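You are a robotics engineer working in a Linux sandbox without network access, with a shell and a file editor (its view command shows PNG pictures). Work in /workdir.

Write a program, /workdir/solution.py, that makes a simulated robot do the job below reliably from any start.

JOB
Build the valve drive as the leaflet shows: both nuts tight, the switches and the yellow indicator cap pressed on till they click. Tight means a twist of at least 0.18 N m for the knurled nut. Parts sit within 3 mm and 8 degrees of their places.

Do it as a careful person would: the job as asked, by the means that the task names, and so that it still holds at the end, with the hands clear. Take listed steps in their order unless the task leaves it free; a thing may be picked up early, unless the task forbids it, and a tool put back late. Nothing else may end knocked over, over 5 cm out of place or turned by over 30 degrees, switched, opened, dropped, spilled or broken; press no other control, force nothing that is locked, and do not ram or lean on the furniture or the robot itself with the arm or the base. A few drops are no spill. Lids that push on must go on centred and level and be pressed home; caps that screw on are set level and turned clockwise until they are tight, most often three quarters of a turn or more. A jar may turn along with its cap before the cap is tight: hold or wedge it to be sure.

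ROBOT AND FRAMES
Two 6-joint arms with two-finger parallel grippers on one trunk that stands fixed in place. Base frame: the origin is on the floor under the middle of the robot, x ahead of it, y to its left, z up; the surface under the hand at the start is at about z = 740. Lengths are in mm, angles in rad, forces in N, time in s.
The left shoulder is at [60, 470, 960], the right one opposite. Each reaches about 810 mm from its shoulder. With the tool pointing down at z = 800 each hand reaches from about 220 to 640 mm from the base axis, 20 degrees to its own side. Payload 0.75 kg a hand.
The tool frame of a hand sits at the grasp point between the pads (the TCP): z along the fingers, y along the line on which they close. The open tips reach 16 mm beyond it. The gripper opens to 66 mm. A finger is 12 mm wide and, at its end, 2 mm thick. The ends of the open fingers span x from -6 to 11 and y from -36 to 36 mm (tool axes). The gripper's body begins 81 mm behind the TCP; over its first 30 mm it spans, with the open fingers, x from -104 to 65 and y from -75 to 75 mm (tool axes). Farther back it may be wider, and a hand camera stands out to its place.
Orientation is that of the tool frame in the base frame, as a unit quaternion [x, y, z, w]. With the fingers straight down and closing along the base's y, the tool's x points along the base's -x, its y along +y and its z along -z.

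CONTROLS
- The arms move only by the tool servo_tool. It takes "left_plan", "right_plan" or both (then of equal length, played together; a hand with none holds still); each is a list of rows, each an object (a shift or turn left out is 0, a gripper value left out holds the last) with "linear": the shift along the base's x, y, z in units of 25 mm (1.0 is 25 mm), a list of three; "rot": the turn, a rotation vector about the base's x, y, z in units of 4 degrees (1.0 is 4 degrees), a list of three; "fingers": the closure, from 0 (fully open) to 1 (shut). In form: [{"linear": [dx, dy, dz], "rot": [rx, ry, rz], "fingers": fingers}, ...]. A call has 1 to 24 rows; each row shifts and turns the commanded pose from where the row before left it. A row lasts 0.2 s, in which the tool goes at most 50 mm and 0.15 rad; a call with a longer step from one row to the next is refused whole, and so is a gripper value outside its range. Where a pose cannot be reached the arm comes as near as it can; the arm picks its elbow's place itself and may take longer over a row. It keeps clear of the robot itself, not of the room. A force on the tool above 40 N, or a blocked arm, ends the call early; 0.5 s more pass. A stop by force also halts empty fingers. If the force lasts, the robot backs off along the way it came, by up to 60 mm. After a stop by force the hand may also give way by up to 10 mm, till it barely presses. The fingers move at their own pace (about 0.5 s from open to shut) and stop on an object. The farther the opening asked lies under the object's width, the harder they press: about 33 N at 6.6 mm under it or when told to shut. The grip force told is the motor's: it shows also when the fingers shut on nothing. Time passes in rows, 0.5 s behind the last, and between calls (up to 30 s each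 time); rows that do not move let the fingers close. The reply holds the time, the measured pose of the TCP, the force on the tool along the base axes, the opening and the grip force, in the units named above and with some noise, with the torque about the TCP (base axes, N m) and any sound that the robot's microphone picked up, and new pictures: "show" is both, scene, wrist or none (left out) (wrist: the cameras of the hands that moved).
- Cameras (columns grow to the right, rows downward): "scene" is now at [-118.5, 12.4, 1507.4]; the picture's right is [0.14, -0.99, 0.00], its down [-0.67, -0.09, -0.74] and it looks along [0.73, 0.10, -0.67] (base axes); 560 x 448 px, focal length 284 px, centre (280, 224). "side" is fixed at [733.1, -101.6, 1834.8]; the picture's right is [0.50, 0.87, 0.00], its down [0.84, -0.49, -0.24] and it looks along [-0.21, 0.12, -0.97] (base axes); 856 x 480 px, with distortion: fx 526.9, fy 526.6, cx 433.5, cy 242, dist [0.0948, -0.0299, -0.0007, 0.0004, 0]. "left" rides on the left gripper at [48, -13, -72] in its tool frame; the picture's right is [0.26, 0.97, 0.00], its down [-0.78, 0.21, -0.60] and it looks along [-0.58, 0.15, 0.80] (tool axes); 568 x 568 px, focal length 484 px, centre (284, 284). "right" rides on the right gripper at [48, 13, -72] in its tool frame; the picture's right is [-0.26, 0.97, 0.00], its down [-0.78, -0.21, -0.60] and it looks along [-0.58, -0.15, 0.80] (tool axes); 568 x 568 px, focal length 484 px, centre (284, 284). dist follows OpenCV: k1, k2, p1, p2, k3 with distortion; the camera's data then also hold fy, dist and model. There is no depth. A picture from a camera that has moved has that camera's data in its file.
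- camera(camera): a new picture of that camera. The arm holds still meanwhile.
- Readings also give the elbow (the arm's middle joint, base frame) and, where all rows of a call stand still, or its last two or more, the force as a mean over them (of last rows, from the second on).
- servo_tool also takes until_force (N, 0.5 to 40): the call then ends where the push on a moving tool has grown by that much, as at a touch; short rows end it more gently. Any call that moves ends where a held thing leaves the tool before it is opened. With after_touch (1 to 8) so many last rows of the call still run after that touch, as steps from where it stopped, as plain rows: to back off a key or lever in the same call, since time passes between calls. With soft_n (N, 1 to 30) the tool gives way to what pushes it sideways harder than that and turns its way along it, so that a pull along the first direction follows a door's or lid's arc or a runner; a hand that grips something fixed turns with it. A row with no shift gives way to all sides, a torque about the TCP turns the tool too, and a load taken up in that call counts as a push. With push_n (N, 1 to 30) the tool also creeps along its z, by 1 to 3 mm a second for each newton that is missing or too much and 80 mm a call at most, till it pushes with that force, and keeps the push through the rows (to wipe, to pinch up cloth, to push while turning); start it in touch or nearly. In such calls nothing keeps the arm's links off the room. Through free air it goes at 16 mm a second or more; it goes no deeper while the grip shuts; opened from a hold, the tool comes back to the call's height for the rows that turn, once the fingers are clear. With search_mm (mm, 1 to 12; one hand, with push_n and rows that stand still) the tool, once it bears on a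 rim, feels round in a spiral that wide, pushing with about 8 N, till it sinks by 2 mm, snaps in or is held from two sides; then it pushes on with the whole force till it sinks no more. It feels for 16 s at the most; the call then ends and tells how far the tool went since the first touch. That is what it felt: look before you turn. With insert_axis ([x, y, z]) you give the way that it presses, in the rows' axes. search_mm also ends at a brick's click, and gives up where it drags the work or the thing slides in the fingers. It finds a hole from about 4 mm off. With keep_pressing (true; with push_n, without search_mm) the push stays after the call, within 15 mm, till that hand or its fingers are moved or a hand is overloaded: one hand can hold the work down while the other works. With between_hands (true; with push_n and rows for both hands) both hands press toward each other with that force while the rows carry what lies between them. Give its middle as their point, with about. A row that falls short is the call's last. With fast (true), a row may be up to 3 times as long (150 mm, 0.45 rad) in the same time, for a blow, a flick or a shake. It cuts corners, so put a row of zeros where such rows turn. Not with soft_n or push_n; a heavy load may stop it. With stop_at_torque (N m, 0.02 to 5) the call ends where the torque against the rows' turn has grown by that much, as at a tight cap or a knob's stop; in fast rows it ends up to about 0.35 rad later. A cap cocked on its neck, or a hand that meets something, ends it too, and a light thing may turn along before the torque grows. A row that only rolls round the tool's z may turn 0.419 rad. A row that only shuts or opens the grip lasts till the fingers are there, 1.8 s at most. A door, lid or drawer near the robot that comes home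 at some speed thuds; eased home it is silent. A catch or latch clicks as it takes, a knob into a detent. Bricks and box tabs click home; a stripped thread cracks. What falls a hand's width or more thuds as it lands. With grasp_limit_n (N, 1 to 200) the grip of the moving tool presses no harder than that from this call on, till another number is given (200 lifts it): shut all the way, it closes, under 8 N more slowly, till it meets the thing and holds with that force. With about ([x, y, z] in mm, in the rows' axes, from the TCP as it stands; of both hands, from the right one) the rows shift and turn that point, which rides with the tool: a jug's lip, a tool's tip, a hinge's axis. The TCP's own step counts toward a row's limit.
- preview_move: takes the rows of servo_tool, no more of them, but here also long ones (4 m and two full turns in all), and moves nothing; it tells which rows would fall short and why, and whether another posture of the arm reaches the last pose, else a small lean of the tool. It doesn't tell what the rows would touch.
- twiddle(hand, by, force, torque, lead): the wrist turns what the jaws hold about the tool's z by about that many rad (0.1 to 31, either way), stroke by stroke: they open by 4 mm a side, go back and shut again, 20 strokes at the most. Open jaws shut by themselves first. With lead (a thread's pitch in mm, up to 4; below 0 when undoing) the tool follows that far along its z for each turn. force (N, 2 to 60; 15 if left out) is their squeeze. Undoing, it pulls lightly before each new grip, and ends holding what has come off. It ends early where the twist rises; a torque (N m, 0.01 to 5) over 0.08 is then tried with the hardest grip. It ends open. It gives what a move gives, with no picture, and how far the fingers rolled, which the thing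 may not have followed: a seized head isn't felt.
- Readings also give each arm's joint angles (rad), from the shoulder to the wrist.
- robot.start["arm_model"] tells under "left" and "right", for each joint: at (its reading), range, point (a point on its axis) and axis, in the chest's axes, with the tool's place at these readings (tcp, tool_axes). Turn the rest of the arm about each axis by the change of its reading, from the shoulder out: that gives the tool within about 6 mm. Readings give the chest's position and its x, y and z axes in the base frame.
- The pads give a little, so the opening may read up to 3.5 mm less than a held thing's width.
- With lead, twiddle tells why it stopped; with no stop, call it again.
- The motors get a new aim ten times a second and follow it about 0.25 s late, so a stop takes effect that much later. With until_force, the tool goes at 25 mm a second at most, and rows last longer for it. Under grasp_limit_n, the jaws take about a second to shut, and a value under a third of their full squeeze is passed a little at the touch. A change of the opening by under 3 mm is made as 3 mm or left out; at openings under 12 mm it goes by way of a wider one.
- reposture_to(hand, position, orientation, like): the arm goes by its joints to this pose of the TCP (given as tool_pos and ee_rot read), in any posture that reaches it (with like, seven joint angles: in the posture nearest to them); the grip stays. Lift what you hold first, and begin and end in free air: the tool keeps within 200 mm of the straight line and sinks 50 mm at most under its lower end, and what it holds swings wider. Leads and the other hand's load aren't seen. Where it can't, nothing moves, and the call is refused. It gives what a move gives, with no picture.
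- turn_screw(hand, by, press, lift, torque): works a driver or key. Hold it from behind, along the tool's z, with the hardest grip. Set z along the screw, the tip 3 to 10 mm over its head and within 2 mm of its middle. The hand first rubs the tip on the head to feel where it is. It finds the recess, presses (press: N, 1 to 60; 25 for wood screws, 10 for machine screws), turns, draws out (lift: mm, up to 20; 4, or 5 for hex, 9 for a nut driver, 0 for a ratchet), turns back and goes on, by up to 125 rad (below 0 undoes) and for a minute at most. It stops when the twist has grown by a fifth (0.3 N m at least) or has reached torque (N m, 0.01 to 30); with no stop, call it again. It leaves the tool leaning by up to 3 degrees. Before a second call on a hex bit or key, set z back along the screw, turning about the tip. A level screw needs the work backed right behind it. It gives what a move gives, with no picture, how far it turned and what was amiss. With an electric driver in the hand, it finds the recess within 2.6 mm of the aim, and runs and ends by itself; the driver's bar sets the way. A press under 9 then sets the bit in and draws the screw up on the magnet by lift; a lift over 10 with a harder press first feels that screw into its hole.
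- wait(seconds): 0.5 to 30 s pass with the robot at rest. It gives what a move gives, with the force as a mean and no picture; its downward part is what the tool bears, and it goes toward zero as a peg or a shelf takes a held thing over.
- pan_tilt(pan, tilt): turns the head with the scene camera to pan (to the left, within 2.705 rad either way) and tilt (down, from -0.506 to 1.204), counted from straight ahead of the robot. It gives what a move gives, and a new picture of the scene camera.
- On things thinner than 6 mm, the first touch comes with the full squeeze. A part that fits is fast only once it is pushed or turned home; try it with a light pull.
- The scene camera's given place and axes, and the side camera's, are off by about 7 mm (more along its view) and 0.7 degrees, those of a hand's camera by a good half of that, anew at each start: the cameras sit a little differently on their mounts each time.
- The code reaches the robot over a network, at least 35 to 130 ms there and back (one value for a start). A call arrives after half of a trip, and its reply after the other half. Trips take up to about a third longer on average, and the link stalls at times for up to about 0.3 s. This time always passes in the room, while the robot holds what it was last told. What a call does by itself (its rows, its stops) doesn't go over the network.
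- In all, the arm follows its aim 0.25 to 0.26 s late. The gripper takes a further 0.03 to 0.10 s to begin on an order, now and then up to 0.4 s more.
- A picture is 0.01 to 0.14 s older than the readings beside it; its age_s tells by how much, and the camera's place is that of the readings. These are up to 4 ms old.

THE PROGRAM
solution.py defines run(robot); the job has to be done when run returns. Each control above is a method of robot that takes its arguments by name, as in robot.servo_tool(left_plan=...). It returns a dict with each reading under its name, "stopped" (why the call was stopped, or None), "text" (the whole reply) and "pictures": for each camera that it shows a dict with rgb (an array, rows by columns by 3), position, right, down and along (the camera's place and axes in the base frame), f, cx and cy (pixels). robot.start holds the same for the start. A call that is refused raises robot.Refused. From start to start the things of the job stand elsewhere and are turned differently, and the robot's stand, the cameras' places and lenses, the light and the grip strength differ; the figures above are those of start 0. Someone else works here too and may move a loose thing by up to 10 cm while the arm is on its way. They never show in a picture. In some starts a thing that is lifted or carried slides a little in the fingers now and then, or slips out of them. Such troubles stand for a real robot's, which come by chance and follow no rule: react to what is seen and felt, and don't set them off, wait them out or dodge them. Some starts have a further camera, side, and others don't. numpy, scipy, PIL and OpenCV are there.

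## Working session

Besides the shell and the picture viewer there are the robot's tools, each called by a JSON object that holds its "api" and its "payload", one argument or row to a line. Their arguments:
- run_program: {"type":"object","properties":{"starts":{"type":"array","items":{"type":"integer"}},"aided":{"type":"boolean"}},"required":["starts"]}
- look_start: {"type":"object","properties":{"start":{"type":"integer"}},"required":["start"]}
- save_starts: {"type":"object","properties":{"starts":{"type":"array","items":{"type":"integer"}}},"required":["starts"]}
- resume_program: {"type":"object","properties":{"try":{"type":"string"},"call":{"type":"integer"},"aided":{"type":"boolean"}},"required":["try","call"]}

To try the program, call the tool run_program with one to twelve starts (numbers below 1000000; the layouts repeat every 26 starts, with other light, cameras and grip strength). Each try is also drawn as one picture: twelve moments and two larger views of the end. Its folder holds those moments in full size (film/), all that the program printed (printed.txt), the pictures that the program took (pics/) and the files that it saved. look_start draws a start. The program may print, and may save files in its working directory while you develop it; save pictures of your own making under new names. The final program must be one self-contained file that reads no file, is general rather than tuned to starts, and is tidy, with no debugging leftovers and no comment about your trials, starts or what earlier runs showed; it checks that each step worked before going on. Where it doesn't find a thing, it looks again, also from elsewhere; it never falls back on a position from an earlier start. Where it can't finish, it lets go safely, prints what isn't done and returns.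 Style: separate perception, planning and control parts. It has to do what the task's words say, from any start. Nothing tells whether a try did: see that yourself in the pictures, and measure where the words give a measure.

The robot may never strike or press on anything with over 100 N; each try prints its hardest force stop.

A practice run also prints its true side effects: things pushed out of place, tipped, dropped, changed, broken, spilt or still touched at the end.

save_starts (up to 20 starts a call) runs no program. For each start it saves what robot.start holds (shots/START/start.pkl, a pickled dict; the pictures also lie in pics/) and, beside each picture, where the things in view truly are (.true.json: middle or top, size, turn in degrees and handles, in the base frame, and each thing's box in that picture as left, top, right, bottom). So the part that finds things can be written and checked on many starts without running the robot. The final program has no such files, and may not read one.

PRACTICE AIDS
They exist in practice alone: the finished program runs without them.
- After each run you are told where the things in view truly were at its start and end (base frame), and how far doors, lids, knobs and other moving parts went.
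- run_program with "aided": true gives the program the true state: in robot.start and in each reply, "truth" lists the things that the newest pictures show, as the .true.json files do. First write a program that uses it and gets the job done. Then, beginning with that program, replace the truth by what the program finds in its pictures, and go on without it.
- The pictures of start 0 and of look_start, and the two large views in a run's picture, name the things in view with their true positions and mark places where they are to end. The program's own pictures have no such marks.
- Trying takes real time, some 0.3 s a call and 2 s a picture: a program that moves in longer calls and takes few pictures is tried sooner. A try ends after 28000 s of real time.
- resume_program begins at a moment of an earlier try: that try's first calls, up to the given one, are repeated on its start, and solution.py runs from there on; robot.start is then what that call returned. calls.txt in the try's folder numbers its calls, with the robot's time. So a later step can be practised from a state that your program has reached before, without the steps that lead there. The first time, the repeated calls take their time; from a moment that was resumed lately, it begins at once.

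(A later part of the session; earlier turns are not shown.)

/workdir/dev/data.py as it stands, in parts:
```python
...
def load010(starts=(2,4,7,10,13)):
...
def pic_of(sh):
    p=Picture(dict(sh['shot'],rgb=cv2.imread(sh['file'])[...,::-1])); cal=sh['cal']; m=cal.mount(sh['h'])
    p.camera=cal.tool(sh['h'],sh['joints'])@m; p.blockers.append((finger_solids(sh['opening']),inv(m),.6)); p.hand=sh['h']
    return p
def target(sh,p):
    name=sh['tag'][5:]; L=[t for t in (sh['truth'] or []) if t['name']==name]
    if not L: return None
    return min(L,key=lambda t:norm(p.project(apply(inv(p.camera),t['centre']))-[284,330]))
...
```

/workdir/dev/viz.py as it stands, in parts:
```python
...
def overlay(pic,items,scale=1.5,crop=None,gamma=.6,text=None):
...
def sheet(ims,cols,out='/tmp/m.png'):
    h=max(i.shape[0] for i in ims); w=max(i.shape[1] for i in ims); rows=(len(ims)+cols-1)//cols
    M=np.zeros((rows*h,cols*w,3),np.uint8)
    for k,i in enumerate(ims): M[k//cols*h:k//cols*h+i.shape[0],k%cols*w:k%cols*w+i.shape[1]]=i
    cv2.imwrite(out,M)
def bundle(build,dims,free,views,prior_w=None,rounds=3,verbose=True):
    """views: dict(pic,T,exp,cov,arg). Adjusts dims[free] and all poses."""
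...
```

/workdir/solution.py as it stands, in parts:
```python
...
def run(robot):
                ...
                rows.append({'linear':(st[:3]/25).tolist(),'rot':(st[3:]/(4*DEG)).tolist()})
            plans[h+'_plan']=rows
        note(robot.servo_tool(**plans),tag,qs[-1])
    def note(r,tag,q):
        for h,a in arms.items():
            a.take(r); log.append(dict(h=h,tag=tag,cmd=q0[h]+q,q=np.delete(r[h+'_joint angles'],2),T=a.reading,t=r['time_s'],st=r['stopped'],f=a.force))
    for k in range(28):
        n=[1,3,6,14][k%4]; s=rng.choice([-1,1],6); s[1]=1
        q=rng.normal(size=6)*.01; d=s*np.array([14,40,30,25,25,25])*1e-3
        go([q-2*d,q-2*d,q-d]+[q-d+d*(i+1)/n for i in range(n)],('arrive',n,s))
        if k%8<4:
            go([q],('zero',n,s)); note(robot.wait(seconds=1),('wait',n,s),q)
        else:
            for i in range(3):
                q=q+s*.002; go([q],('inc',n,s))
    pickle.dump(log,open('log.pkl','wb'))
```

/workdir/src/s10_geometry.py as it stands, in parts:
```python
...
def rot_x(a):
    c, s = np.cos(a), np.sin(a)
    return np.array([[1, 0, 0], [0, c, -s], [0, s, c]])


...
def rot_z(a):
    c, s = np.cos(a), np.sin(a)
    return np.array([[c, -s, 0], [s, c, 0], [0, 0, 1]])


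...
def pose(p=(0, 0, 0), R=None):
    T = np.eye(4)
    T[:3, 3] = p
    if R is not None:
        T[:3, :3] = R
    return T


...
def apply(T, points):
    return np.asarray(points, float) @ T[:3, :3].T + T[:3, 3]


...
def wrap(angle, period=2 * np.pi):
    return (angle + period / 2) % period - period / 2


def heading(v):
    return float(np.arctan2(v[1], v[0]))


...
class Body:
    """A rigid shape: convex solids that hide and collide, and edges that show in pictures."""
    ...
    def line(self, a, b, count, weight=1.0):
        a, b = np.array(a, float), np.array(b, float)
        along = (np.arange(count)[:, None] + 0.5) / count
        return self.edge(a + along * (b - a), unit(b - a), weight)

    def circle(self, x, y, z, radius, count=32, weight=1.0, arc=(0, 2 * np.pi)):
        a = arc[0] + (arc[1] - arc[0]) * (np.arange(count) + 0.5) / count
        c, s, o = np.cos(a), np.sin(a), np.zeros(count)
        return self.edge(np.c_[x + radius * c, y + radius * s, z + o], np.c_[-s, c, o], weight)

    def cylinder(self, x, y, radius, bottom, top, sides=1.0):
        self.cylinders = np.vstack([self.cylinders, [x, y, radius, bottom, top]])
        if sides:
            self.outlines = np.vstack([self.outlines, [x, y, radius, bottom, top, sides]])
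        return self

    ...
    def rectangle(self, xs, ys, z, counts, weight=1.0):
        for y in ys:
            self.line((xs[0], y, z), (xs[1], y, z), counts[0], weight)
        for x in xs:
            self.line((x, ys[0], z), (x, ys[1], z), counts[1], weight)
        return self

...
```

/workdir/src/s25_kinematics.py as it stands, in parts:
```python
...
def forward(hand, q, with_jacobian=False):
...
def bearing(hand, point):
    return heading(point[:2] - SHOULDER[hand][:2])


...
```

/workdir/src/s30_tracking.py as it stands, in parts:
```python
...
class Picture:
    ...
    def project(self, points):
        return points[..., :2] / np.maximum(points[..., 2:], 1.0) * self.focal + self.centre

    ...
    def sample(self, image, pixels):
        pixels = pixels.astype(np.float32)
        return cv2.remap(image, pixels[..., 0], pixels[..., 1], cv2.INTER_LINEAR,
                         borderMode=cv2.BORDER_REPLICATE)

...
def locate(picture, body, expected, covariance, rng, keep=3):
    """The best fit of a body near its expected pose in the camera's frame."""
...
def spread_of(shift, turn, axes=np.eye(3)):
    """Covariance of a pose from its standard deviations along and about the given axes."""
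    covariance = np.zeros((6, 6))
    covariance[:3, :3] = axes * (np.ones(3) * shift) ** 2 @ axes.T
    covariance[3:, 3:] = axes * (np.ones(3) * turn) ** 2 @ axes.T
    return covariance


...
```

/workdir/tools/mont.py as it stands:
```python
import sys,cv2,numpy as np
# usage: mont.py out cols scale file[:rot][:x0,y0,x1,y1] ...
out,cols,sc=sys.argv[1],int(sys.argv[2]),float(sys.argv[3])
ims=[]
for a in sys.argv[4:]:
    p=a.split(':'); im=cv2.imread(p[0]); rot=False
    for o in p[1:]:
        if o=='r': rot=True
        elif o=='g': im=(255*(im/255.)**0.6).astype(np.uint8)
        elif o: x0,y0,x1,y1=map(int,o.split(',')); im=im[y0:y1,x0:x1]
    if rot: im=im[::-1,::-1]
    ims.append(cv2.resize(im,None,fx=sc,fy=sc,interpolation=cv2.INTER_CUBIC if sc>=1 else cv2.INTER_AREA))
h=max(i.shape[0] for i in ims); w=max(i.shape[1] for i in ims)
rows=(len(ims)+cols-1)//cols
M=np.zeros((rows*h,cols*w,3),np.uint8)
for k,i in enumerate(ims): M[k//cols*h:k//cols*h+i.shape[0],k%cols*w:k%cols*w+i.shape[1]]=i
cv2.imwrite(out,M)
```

```bash
cd /workdir; sed -i 's/go(\[q-2\*d,q-2\*d,q-d\]+/go([q-d,q-1.6*d,q-2*d,q-2*d,q-d]+/; s/q=rng.normal(size=6)\*.01;/q=rng.normal(size=6)*.005;/' solution.py
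```

```text
(no output)
```

{"api": "run_program", "payload": {
  "starts": [0,1],
  "aided": true
}}

```text
start 0: the program ran to its end; ended at 146 s after 100 calls; force stops 0; side effects: none; picture: runs/012_start0/film.png
truly, at the start (base frame, mm): valve drive casting middle [476.0, 11.0, 788.0], turned 9.0 degrees; drive motor middle [600.0, 208.0, 759.0], turned 11.0 degrees; small gear middle [473.0, 256.0, 752.0], turned 36.0 degrees; medium gear middle [580.0, 318.0, 752.0], turned 35.0 degrees; large gear middle [554.0, 451.0, 747.0], turned -70.0 degrees; output wheel middle [483.0, 458.0, 774.0], turned -8.0 degrees; top plate middle [609.0, -309.0, 760.0], turned -77.0 degrees; spacer sleeve middle [426.0, 444.0, 766.0], turned 19.0 degrees; switch cam middle [479.0, -161.0, 749.0], turned 102.0 degrees; spacer sleeve middle [545.0, 257.0, 771.0], turned 38.0 degrees; switch cam middle [452.0, -242.0, 749.0], turned -102.0 degrees; knurled nut middle [426.0, -144.0, 753.0], turned -74.0 degrees; limit switch middle [631.0, -137.0, 746.0], turned -88.0 degrees; knurled nut middle [396.0, -279.0, 747.0], turned -93.0 degrees; limit switch middle [508.0, -382.0, 746.0], turned 175.0 degrees; indicator cap middle [435.0, -338.0, 752.0], turned -94.0 degrees
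truly, at the end (base frame, mm): valve drive casting middle [476.0, 11.0, 788.0], turned 9.0 degrees; drive motor middle [600.0, 208.0, 759.0], turned 11.0 degrees; small gear middle [473.0, 256.0, 752.0], turned 36.0 degrees; medium gear middle [580.0, 318.0, 752.0], turned 35.0 degrees; large gear middle [554.0, 451.0, 747.0], turned -70.0 degrees; output wheel middle [483.0, 458.0, 774.0], turned -8.0 degrees; top plate middle [609.0, -309.0, 760.0], turned -77.0 degrees; spacer sleeve middle [426.0, 444.0, 766.0], turned 19.0 degrees; switch cam middle [479.0, -161.0, 749.0], turned 102.0 degrees; spacer sleeve middle [545.0, 257.0, 771.0], turned 38.0 degrees; switch cam middle [452.0, -242.0, 749.0], turned -102.0 degrees; knurled nut middle [426.0, -144.0, 753.0], turned -74.0 degrees; limit switch middle [631.0, -137.0, 746.0], turned -88.0 degrees; knurled nut middle [396.0, -279.0, 747.0], turned -93.0 degrees; limit switch middle [508.0, -382.0, 746.0], turned 175.0 degrees; indicator cap middle [435.0, -338.0, 752.0], turned -94.0 degrees

start 1: the program ran to its end; ended at 152 s after 100 calls; force stops 0; side effects: none; picture: runs/012_start1/film.png
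truly, at the start (base frame, mm): valve drive casting middle [474.0, 53.0, 788.0], turned 180.0 degrees; drive motor middle [399.0, 437.0, 754.0], turned -135.0 degrees; small gear middle [431.0, 228.0, 752.0], turned 175.0 degrees; medium gear middle [576.0, 314.0, 752.0], turned -19.0 degrees; large gear middle [498.0, 300.0, 752.0], turned 35.0 degrees; output wheel middle [554.0, 205.0, 779.0], turned -2.0 degrees; top plate middle [577.0, -250.0, 761.0], turned -90.0 degrees; spacer sleeve middle [523.0, 465.0, 766.0], turned -158.0 degrees; switch cam middle [555.0, -402.0, 744.0], turned -101.0 degrees; spacer sleeve middle [492.0, 409.0, 771.0], turned 42.0 degrees; switch cam middle [395.0, -145.0, 744.0], turned 6.0 degrees; knurled nut middle [445.0, -160.0, 752.0], turned -90.0 degrees; limit switch middle [633.0, -315.0, 746.0], turned -91.0 degrees; knurled nut middle [457.0, -351.0, 752.0], turned 155.0 degrees; limit switch middle [430.0, -260.0, 751.0], turned 73.0 degrees; indicator cap middle [518.0, -229.0, 752.0], turned -16.0 degrees
truly, at the end (base frame, mm): valve drive casting middle [474.0, 53.0, 788.0], turned 180.0 degrees; drive motor middle [399.0, 437.0, 754.0], turned -135.0 degrees; small gear middle [431.0, 228.0, 752.0], turned 175.0 degrees; medium gear middle [576.0, 314.0, 752.0], turned -19.0 degrees; large gear middle [498.0, 300.0, 752.0], turned 35.0 degrees; output wheel middle [554.0, 205.0, 779.0], turned -2.0 degrees; top plate middle [577.0, -250.0, 761.0], turned -90.0 degrees; spacer sleeve middle [523.0, 465.0, 766.0], turned -158.0 degrees; switch cam middle [555.0, -402.0, 744.0], turned -101.0 degrees; spacer sleeve middle [492.0, 409.0, 771.0], turned 42.0 degrees; switch cam middle [395.0, -145.0, 744.0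], turned 6.0 degrees; knurled nut middle [445.0, -160.0, 752.0], turned -90.0 degrees; limit switch middle [633.0, -315.0, 746.0], turned -91.0 degrees; knurled nut middle [457.0, -351.0, 752.0], turned 155.0 degrees; limit switch middle [430.0, -260.0, 751.0], turned 73.0 degrees; indicator cap middle [518.0, -229.0, 752.0], turned -16.0 degrees
```

```bash
cd /workdir; cat > /tmp/a.py <<'E'
import sys,pickle,glob; sys.path.insert(0,'/workdir/dev')
from rig import *
def fuse(e):
    h=e['h']; q=e['q'].copy(); T,J=forward(h,q,True); W=np.r_[[1/.1]*3,[1/.0007]*3]
    A=np.vstack([J*W[:,None],np.eye(6)/.00055]); b=np.r_[gap(e['T'],T)*W,np.zeros(6)]
    return q+np.linalg.lstsq(A,b,rcond=None)[0]
R={}
for f in sorted(glob.glob('runs/012*/log.pkl')):
    L=pickle.load(open(f,'rb'))
    for h in HANDS:
        l=[e for e in L if e['h']==h]; 
        for e in l: e['x']=fuse(e)
        r=np.array([e['cmd']-e['x'] for e in l]); mid=r.mean(0)
        for i,e in enumerate(l):
            k,n,s=e['tag']
            if k=='arrive': R.setdefault((k,n),[]).append((r[i]-mid)*s)
            else: R.setdefault((k,n),[]).append((e['x']-l[i-1]['x'])*s)
        print(f,h,mid*1e3)
for k,v in sorted(R.items()): v=np.array(v)*1e3; print(k,len(v),v.mean(0),v.std(0))
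E
python3 /tmp/a.py
```

```text
runs/012_start0/log.pkl left [-0.3 -5.8 -8.7 -0.5 -2.9  0.8]
runs/012_start0/log.pkl right [ -0.1 -10.4  -4.1   0.9  -3.5   0.4]
runs/012_start1/log.pkl left [ -0.7  -3.5 -11.6   1.5  -0.9   0.7]
runs/012_start1/log.pkl right [ 0.8 -3.8 -6.6 -2.2 -7.6  4.6]
('arrive', 1) 28 [1.  0.5 8.  3.4 5.  2.6] [2.2 2.7 5.1 3.3 4.3 3.7]
('arrive', 3) 28 [2.4 0.7 6.  3.2 2.  2.6] [1.9 2.4 3.5 4.6 3.9 5.1]
('arrive', 6) 28 [2.  0.8 8.  3.4 2.8 2.2] [2.1 2.1 3.5 3.4 3.2 3.9]
('arrive', 14) 28 [2.  0.  5.4 2.1 2.2 1.9] [1.9 2.2 3.1 2.7 3.2 2.6]
('inc', 1) 36 [1.5 2.3 3.4 1.9 2.6 2. ] [1.2 1.8 3.3 2.8 3.8 3.5]
('inc', 3) 36 [2.2 2.4 2.2 2.3 2.5 3.3] [1.9 1.9 2.4 4.2 4.2 4.2]
('inc', 6) 36 [1.8 2.2 2.9 2.4 2.8 1.5] [1.4 2.1 2.7 3.9 3.2 3.5]
('inc', 14) 36 [1.9 2.2 1.9 2.1 2.3 2.2] [1.6 1.9 1.9 3.8 3.7 4. ]
('wait', 1) 16 [0.1 0.3 0.8 0.1 0.1 0.1] [0.2 0.3 0.4 0.4 0.4 0.4]
('wait', 3) 16 [0.1 0.4 1.  0.3 0.2 0. ] [0.2 0.3 0.6 0.5 0.6 0.1]
('wait', 6) 16 [ 0.1  0.4  0.8  0.   0.1 -0. ] [0.2 0.3 0.5 0.4 0.5 0.2]
('wait', 14) 16 [ 0.1  0.6  0.4  0.1 -0.  -0.1] [0.1 0.4 0.8 0.2 0.5 0.4]
('zero', 1) 16 [0.1 0.9 1.8 0.7 1.5 1. ] [0.2 0.7 1.4 1.5 1.3 2.4]
('zero', 3) 16 [0.3 0.8 0.8 0.3 0.7 0.3] [0.5 0.5 0.7 1.7 1.1 2.4]
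('zero', 6) 16 [0.1 0.8 0.8 0.3 0.3 0.5] [0.4 0.7 0.9 1.3 1.  1.8]
('zero', 14) 16 [ 0.5  0.5  0.8  0.7 -0.3  0.6] [0.8 0.8 1.4 1.9 1.4 2.1]
```

```bash
cd /workdir; cat >> /tmp/a.py <<'E'
print()
np.set_printoptions(precision=2)
A=[];B=[];S=[]
for f in sorted(glob.glob('runs/012*/log.pkl')):
    L=pickle.load(open(f,'rb'))
    for h in HANDS:
        l=[e for e in L if e['h']==h]
        for e in l: e['x']=fuse(e)
        for i,e in enumerate(l):
            if e['tag'][0]=='inc':
                d=(e['x']-l[i-1]['x'])-(e['cmd']-l[i-1]['cmd']); T,J=forward(h,e['x'],True)
                c=J@d; Rr=rot_z(-bearing(h,T[:3,3])); A.append(np.r_[Rr@c[:3],Rr@c[3:]*1e3]); B.append(d*1e3*[SIDE[h],1,1,SIDE[h],1,SIDE[h]]); S.append(i)
A=np.array(A);B=np.array(B)
print(A.std(0)); print(np.corrcoef(B.T)); print(np.corrcoef(A.T))
print('lag1',[round(np.corrcoef(B[0::3,j],B[1::3,j])[0,1],2) for j in range(6)],[round(np.corrcoef(B[0::3,j],B[2::3,j])[0,1],2) for j in range(6)])
print(B[:18].T.round(0))
E
python3 /tmp/a.py | tail -22
```

```text
('zero', 14) 16 [ 0.5  0.5  0.8  0.7 -0.3  0.6] [0.8 0.8 1.4 1.9 1.4 2.1]

[0.63 0.58 0.7  2.4  3.54 2.02]
[[ 1.   -0.1   0.19 -0.69 -0.12  0.7 ]
 [-0.1   1.   -0.74  0.12  0.57 -0.04]
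 [ 0.19 -0.74  1.   -0.2  -0.65  0.11]
 [-0.69  0.12 -0.2   1.    0.12 -0.82]
 [-0.12  0.57 -0.65  0.12  1.   -0.07]
 [ 0.7  -0.04  0.11 -0.82 -0.07  1.  ]]
[[ 1.   -0.01  0.51  0.12 -0.68 -0.04]
 [-0.01  1.   -0.02  0.   -0.03  0.22]
 [ 0.51 -0.02  1.    0.02 -0.65  0.01]
 [ 0.12  0.    0.02  1.    0.04 -0.11]
 [-0.68 -0.03 -0.65  0.04  1.   -0.05]
 [-0.04  0.22  0.01 -0.11 -0.05  1.  ]]
lag1 [np.float64(-0.35), np.float64(-0.33), np.float64(-0.12), np.float64(-0.31), np.float64(-0.32), np.float64(-0.25)] [np.float64(-0.16), np.float64(-0.15), np.float64(-0.19), np.float64(-0.17), np.float64(-0.25), np.float64(-0.24)]
[[ -2.   2.  -2.   5.  -3.  -1.   0.   1.  -1.  -1.  -1.   0.   0.  -1.  -0.  -5.   0.  -0.]
 [ -1.   0.  -2.  -0.  -0.   2.   1.  -1.   0.  -2.   3.  -2.  -0.   0.  -1.   1.   3.  -2.]
 [  2.   2.   1.   2.   1.  -2.  -0.   0.   1.   2.  -0.   2.  -2.   2.   3.  -5.  -2.   2.]
 [ -1.   2.   0. -15.   4.   2.  -2.  -1.  -2.   6.  -0.  -1.  -3.   1.   1.  16.   0.  -1.]
 [ -2.  -2.  -1.  -6.   3.   2.   3.  -2.  -4.   0.   1.  -6.   3.  -5.  -5.   7.  -1.  -2.]
 [  2.  -1.   0.  10.  -3.  -2.   2.   5.  -3.  -2.  -4.  -2.   3.  -0.  -0. -15.  -2.  -1.]]
```

```bash
cd /workdir
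cat > tools/fit_parts.py <<'E'
import sys; sys.path.insert(0,'/workdir/dev')
from data import *
def teeth(b,n,z,d,w=1.0):
    for k in range(n):
        R=rot_z(2*np.pi*k/n); r=n/2
        def at(rad,half): return R@[rad,half,z]
        b.line(at(r+d['add'],-d['tipw']),at(r+d['add'],d['tipw']),1,w*.7)
        for s in(-1,1): b.line(at(r-.6,s*d['footw']*(r-.6)/r),at(r+.8,s*d['midw']),1,w)
    return b
def motor(d,a):
    b=Body().cylinder(0,0,d['r'],0,d['hb'],.5).cylinder(0,0,5.5,d['hb'],d['h'],0)
    b.circle(0,0,d['hb'],d['rt'],40).circle(0,0,d['b0'],d['rb'],40).circle(0,0,d['b1'],d['rb'],40).circle(0,0,d['h']+.2,d['rd'],10)
    return teeth(b,12,d['h'],d)
def gear(d,n):
    b=Body().cylinder(0,0,n/2-1.3,0,d['t'],0).cylinder(0,0,6,d['t'],d['h'],0).circle(0,0,d['h'],d['bore'],20,2)
    return teeth(b,n,d['t'],d)
def wheel(d,a):
    b=Body().cylinder(0,0,22.7,d['top']-6,d['top'],0).cylinder(0,0,d['r'],d['top'],d['h']-1.5,2).circle(0,0,d['h'],d['rt'],20).circle(0,0,d['top'],d['r'],20)
    return teeth(b,48,d['top'],d)
def sleeve(d,a):
    return Body().cylinder(0,0,d['r'],0,d['h'],2).circle(0,0,d['h'],d['rt'],32).circle(0,0,d['h'],d['rc'],24,.7).circle(0,0,d['hc'],d['bore'],24).circle(0,0,0,d['r'],32)
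def nut(d,a):
    return Body().cylinder(0,0,d['r'],0,d['h'],.5).circle(0,0,d['h'],d['rt'],48).circle(0,0,d['h'],d['rc'],24).circle(0,0,0.3,d['rb'],48,.5)
def cap(d,a):
    b=Body().cylinder(0,0,d['r'],0,d['hs']).circle(0,0,d['h'],d['rt'],40,.5).circle(0,0,d['hs'],d['r'],40,.7).circle(0,0,0,d['r'],40)
    return b.rectangle((-d['sx'],d['sx']),(-d['sy'],d['sy']),d['h']+.1,(14,3))
def cam(d,a):
    b=Body().cylinder(0,0,d['r'],0,d['h']).cylinder(0,d['ny'],d['nr'],0,d['h'])
    for z,w in((d['h'],1),(0,.7)): b.circle(0,0,z,d['r'],40,w,(115*DEG,425*DEG)).circle(0,d['ny'],z,d['nr'],14,w,(-5*DEG,185*DEG))
    return b.circle(0,0,d['h'],d['rc'],24,.5).circle(0,0,d['hc'],d['bore'],24)
def switch(d,a):
    X_,Y_=(-d['x'],d['x']),(-d['y'],d['y'])
    b=Body().box(X_,Y_,(0,d['h'])).box((-d['bx'],d['bx']),(-d['by'],d['by']),(d['h'],d['bh']))
    for z,w in((0,1),(d['seam'],.5),(d['h'],1)): b.rectangle(X_,Y_,z,(14,6),w)
    for x,y in itertools.product(X_,Y_): b.line((x,y,0),(x,y,d['h']),9)
    for z in(d['h'],d['bh']): b.rectangle((-d['bx'],d['bx']),(-d['by'],d['by']),z,(6,4))
    for s in(-1,1): b.circle(s*d['hx'],0,0,d['hr'],10,.3)
    return b
def plate(d,a):
    X_,Y_=(-d['x'],d['x']),(-d['y'],d['y']); t=d['t']
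    b=Body().box(X_,Y_,(0,t)).rectangle(X_,Y_,t,(60,16)).rectangle(X_,Y_,0,(60,16),.5)
    for x,r in zip(POST_X+PIN_X+(BUSH_X,),[d['rp']]*2+[d['rg']]*3+[d['rs']]): b.circle(x,0,t,r,20,1.5)
    for x,y in itertools.product((d['px0'],d['px1']),(-d['py'],d['py'])): b.cylinder(x,y,d['pr'],t,d['ph'],.7).circle(x,y,t,d['pr'],8,.5)
    return b.rectangle((d['lx0'],d['lx1']),(d['ly0'],d['ly1']),t+.1,(24,5))
T_=dict(add=1.,tipw=.35,footw=1.,midw=.45)
K={'motor':(motor,dict(r=14,hb=20,h=29,rt=13.5,b0=10,b1=17,rb=14.05,rd=1.5,**T_),'r hb rt b0 b1 rb rd add'),
'gear':(gear,dict(t=5.5,h=15,bore=2.8,**T_),'t bore add tipw footw midw'),
'wheel':(wheel,dict(top=18,r=5,h=69,rt=4,**T_),'top r rt'),
'sleeve':(sleeve,dict(r=9,h=52,rt=8.8,rc=5.3,hc=51,bore=4.3),'r rt rc hc bore'),
'nut':(nut,dict(r=13,h=14,rt=12.5,rc=4.7,rb=13),'r rt rc rb'),
'cap':(cap,dict(r=13,h=15,hs=13.5,rt=11.5,sx=10,sy=1.4),'r hs rt sx sy'),
'cam':(cam,dict(r=11.5,h=9,ny=11,nr=4.5,rc=6.3,hc=8,bore=5.3),'r ny nr rc hc bore'),
'switch':(switch,dict(x=14,y=6,h=17,seam=10,bx=4,by=3,bh=19,hx=9,hr=1.8),'x y h seam bx by bh hx hr'),
'plate':(plate,dict(x=110,y=26,t=5,rp=4.4,rg=3,rs=5.6,px0=4,px1=22,py=17,pr=1.5,ph=12,lx0=-85,lx1=-25,ly0=-22,ly1=-13),'x y t rp rg rs px0 px1 py pr lx0 lx1 ly0 ly1')}
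if __name__=='__main__':
  S=load010(); rng=np.random.default_rng(0); ims=[]
  for kind in sys.argv[1:]:
    build,dims,free=K[kind]; views=[]
    for sh in S:
        if kind not in sh['tag'].split() and not sh['tag'].endswith(':'+kind) or (kind=='switch' and 'cam' in sh['tag']): continue
        p=pic_of(sh); t=target(sh,p)
        if t is None or (t['tilt']>20 and kind!='switch'): continue
        arg={'small':30,'mediu':36,'large':42}.get(t['name'][:5]); b=build(dims,arg); fits=[]
        h=t['size'][2]; Rs=[rot_z(t['yaw']*DEG+a) for a in((0,np.pi) if kind in('plate',) else(0,np.pi/2,np.pi,-np.pi/2) if kind in('cam','cap') else(0,))]
        if kind=='switch' and t['tilt']>45: Rs=[rot_z(t['yaw']*DEG+a*np.pi/2)@rot_x(np.pi/2) for a in range(4)]
        for R in Rs:
            tl=max(1.2,t['tilt'] if kind!='switch' else 0)*DEG*.8
            T=pose(np.array(t['centre'])-R[:,2]*h/2,R); yw={'motor':12,'gear':5,'wheel':3,'sleeve':.1,'nut':.1}.get(kind,5)*DEG
            exp=inv(p.camera)@T; cov=spread_of([4,4,2.5],[tl,tl,yw],p.camera[:3,:3].T)
            f=locate(p,b,exp,cov,rng); fits.append((f.agreement,f,exp,cov,round(wrap(heading(R[:,0])-t['yaw']*DEG)/DEG)))
        ag,f,exp,cov,dy=max(fits,key=lambda x:x[0]); print('%.2f/%d'%(ag,dy),end=' ')
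        if ag>.4: views.append(dict(pic=p,T=f.pose,exp=exp,cov=cov,arg=arg,h=h))
    print(); print(kind,end=' '); bundle(build,dims,free.split(),views,rounds=5,verbose=False); print('  agree',np.round([v['fit'].agreement for v in views],2).mean())
    for v in views[1::max(1,len(views)//3)][:3]:
        c=apply(v['T'],[0,0,v['h']/2]); u=v['pic'].project(c); r={'plate':110,'wheel':40,'sleeve':30}.get(kind,24)*484/c[2]; r=min(r,284); u=np.clip(u,r,568-r)
        ims.append(cv2.resize(overlay(v['pic'],[(build(dims,v['arg']),v['T'])],150/r,(u[0]-r,u[1]-r,u[0]+r,u[1]+r)),(300,300)))
  sheet(ims,6 if len(ims)>9 else 3)
E
time python3 tools/fit_parts.py motor gear wheel sleeve nut cap cam switch plate
```

```text
0.76/0 0.69/0 0.71/0 0.65/0 0.77/0 0.75/0 0.79/0 0.62/0 0.00/0 0.00/0 
motor r=13.96(0.10) hb=18.82(0.18) rt=14.10(0.08) b0=9.04(0.28) b1=15.51(0.23) rb=14.16(0.09) rd=1.37(0.06) add=0.83(0.08)
  agree 0.8125
0.90/0 0.93/0 0.89/0 0.80/0 0.82/0 0.80/0 0.78/0 0.79/0 0.74/0 0.71/0 0.70/0 0.68/0 0.93/0 0.93/0 0.86/0 0.84/0 0.80/0 0.82/0 0.83/0 0.83/0 0.76/0 0.60/0 0.62/0 0.65/0 0.79/0 0.87/0 0.80/0 0.72/0 0.74/0 0.74/0 
gear t=5.76(0.07) bore=2.52(0.02) add=1.14(0.05) tipw=0.35(0.71) footw=0.92(0.51) midw=0.82(0.49)
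  agree 0.8493333333333335
0.74/0 0.65/0 0.46/0 0.64/0 0.49/0 0.77/0 0.65/0 0.62/0 
wheel top=23.02(0.26) r=5.06(0.03) rt=3.85(0.06)
  agree 0.6725
0.92/0 0.86/0 0.89/0 0.88/0 0.91/0 0.85/0 0.87/0 0.88/0 0.88/0 0.88/0 0.90/0 0.85/0 0.85/0 0.80/0 0.88/0 0.87/0 0.90/0 0.88/0 0.84/0 0.87/0 
sleeve r=9.18(0.04) rt=9.09(0.04) rc=5.51(0.04) hc=51.00(0.71) bore=4.30(0.71)
  agree 0.8795
0.63/0 0.65/0 0.78/0 0.71/0 0.75/0 0.72/0 0.74/0 0.76/0 0.68/0 0.65/0 0.76/0 0.77/0 0.76/0 0.74/0 0.85/0 0.69/0 
nut r=12.27(0.07) rt=12.35(0.06) rc=4.26(0.03) rb=12.04(0.71)
  agree 0.83
0.87/-180 0.79/0 0.80/0 0.80/-180 0.70/-180 0.73/0 0.83/0 0.82/180 0.69/-180 0.68/-180 
cap r=12.99(0.07) hs=12.45(0.10) rt=11.04(0.07) sx=9.97(0.09) sy=1.35(0.03)
  agree 0.8690000000000001
0.82/-180 0.75/-180 0.84/-180 0.81/-180 0.83/180 0.81/-180 0.83/-180 0.78/-180 0.75/-180 0.64/-180 0.78/-180 0.74/-180 0.88/-180 0.83/-180 0.85/-180 0.82/-180 0.75/-180 0.73/-180 0.44/-180 0.75/-180 
cam r=11.47(0.05) ny=10.71(0.09) nr=5.04(0.06) rc=5.13(0.05) hc=8.00(0.71) bore=5.30(0.71)
  agree 0.8275
0.81/0 0.79/0 0.87/0 0.87/0 0.72/0 0.78/-180 0.67/0 0.72/0 0.74/-180 0.70/-180 0.76/-180 0.71/0 0.79/-180 0.82/0 0.82/0 0.80/0 0.71/-180 0.73/0 0.84/0 0.76/0 
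switch x=13.69(0.06) y=5.57(0.04) h=16.57(0.07) seam=8.94(0.07) bx=3.90(0.07) by=2.43(0.07) bh=18.67(0.09) hx=8.84(0.27) hr=1.57(0.21)
  agree 0.817
0.71/0 0.68/0 0.77/0 0.69/0 0.70/0 0.69/0 0.73/0 0.74/0 0.59/0 0.68/0 
plate x=110.11(0.17) y=26.09(0.05) t=4.58(0.10) rp=4.29(0.05) rg=2.95(0.02) rs=5.48(0.03) px0=3.96(0.08) px1=22.03(0.05) py=16.26(0.05) pr=1.33(0.03) lx0=-84.88(0.43) lx1=-25.32(0.11) ly0=-20.29(0.06) ly1=-13.93(0.06)
  agree 0.8089999999999999
real	0m43.033s
user	0m41.106s
sys	0m1.929s
```

View /tmp/m.png

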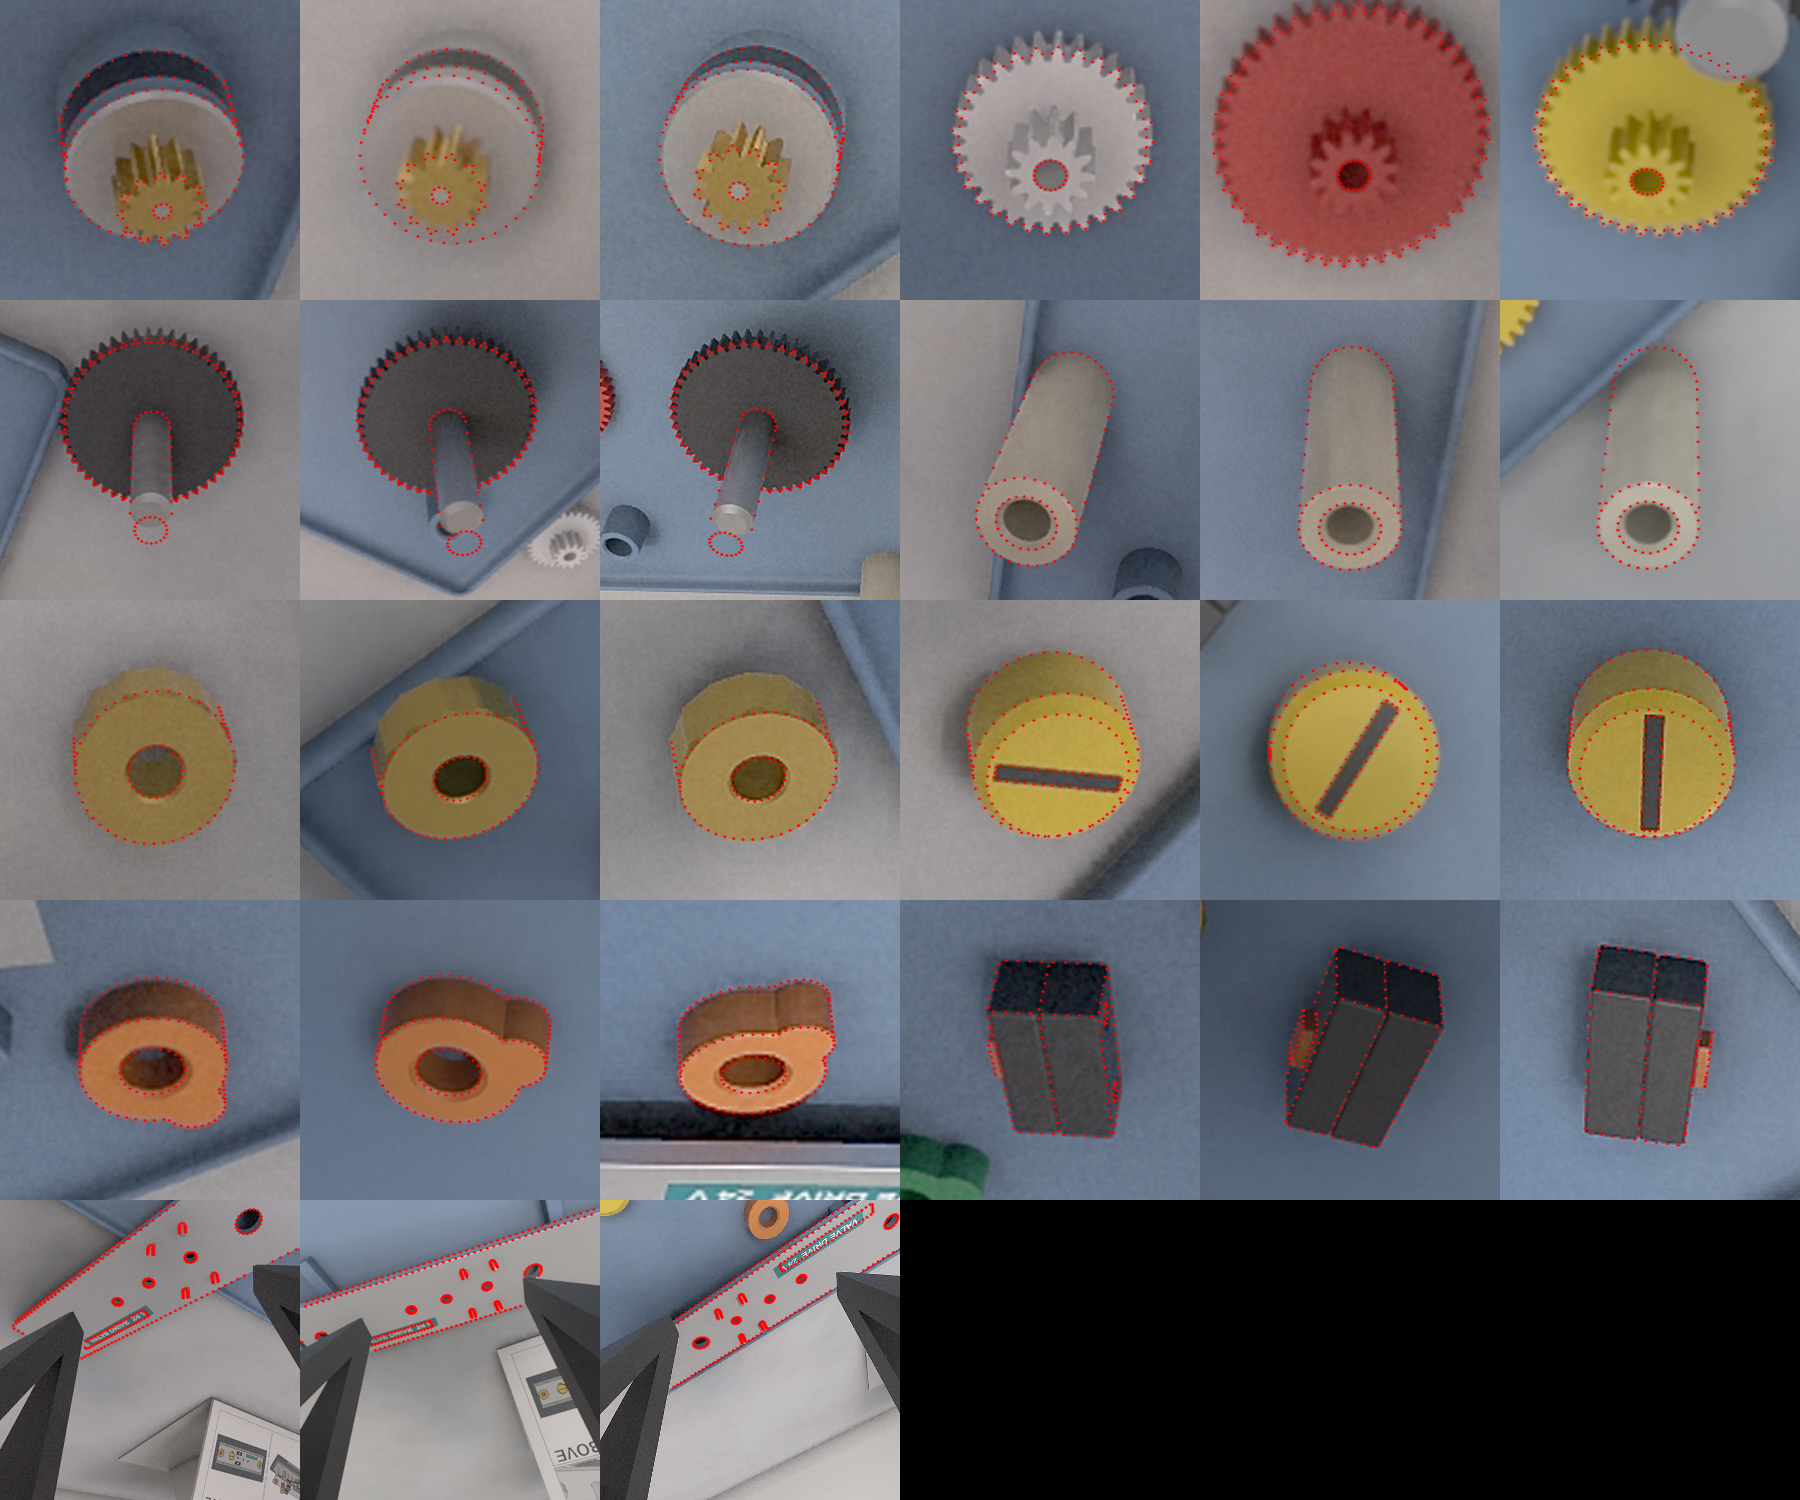

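```bash
cd /workdir; sed -i "s/dict(top=18,r=5,h=69,rt=4/dict(top=27,r=5,h=69,rt=4/" tools/fit_parts.py; python3 tools/fit_parts.py wheel; cat > /tmp/a.py <<'E'
import sys; sys.path.insert(0,'dev')
from data import *
S=load010((4,7))
ims=[overlay(pic_of(sh),[],.5,gamma=.8)[::-1,::-1].copy() for sh in S if sh['tag']=='survey']
ims=[ims[i+6*k] for k in(0,1) for i in(0,2,3,5,4,1)]
sheet(ims,6,'/tmp/m1.png')
E
python3 /tmp/a.py
```

```text
0.79/0 0.69/0 0.66/0 0.66/0 0.74/0 0.78/0 0.66/0 0.65/0 
wheel top=29.48(0.20) r=5.09(0.03) rt=3.86(0.05)
  agree 0.74
```

View /tmp/m1.png

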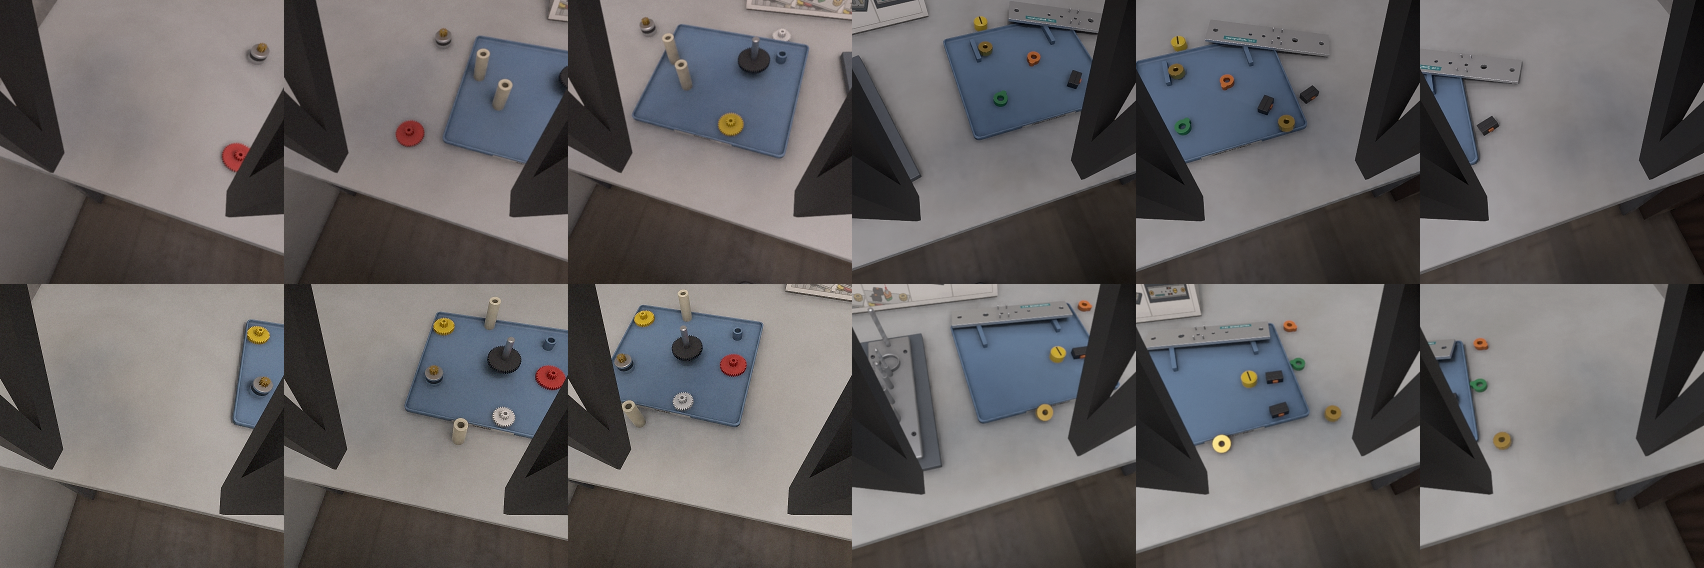

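```bash
cd /workdir; A=""; for s in 4 7 18 22 2 14; do A="$A shots/$s/pics/000_scene.png:130,70,430,300"; done; python3 tools/mont.py /tmp/m1.png 6 1 $A; A=""; for s in 4 7 18 22 2 14; do A="$A shots/$s/pics/000_left.png:r"; done; for s in 4 7 18 22 2 14; do A="$A shots/$s/pics/000_right.png:r"; done;  python3 tools/mont.py /tmp/m2.png 6 .528 $A; python3 -c "
import cv2,numpy as np
a=cv2.imread('/tmp/m1.png');b=cv2.imread('/tmp/m2.png');w=min(a.shape[1],b.shape[1]);cv2.imwrite('/tmp/m.png',np.vstack([a[:,:w],b[:,:w]]))"; python3 -c "
import json;d=json.load(open('shots/4/pics/000_scene.true.json'));print({k:v for k,v in d.items() if k!='things'})"
```

```text
{'time_s': 0.0}
```

View /tmp/m.png

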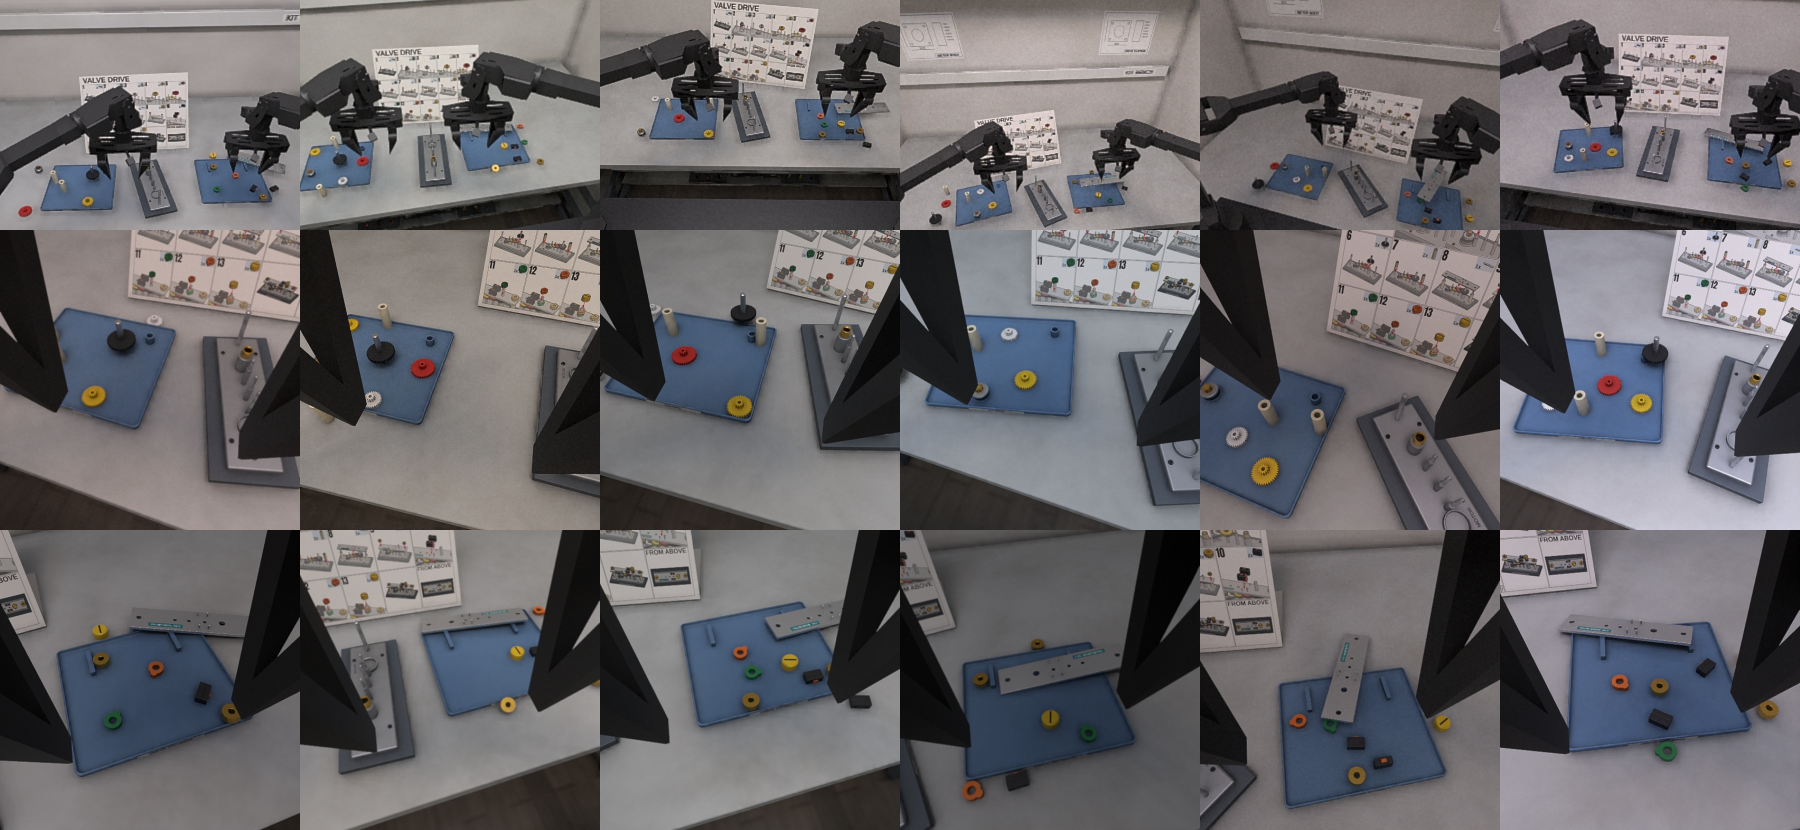

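```bash
cd /workdir; cat > /tmp/a.py <<'E'
import sys; sys.path.insert(0,'dev')
from data import *
S=load010((7,4))
def rect(p,c,z,half=190,res=1.0):
    g=np.arange(-half,half,1/res); P=np.stack(np.broadcast_arrays(c[0]-g[:,None],c[1]-g[None,:],z),-1).astype(float)
    px=p.project(apply(inv(p.camera),P)); im=p.sample((255*(p.rgb[...,::-1]/255.)**.7).astype(np.uint8),px)
    for k in range(0,len(g),int(50*res)): im[k,::4]=255; im[::4,k]=255
    return im
sv=[sh for sh in S if sh['tag']=='survey']
ims=[rect(pic_of(sv[3]),(620,150),749,175,1.2),rect(pic_of(sv[4]),(620,-330),749,175,1.2),rect(pic_of(sv[9]),(570,210),749,175,1.2),rect(pic_of(sv[10]),(560,-310),749,175,1.2)]
sheet(ims,4,'/tmp/m1.png')
E
python3 /tmp/a.py; python3 tools/mont.py /tmp/m2.png 6 .5 runs/003_start0/pics/0{03,06,08,10,12,14,17,19,21,24,26}_right.png:r runs/003_start0/pics/032_scene.png;  python3 -c "
import cv2,numpy as np
a=cv2.imread('/tmp/m1.png');b=cv2.imread('/tmp/m2.png');w=min(a.shape[1],b.shape[1]);cv2.imwrite('/tmp/m.png',np.vstack([a[:,:w],b[:,:w]]))"
```

```text
(no output)
```

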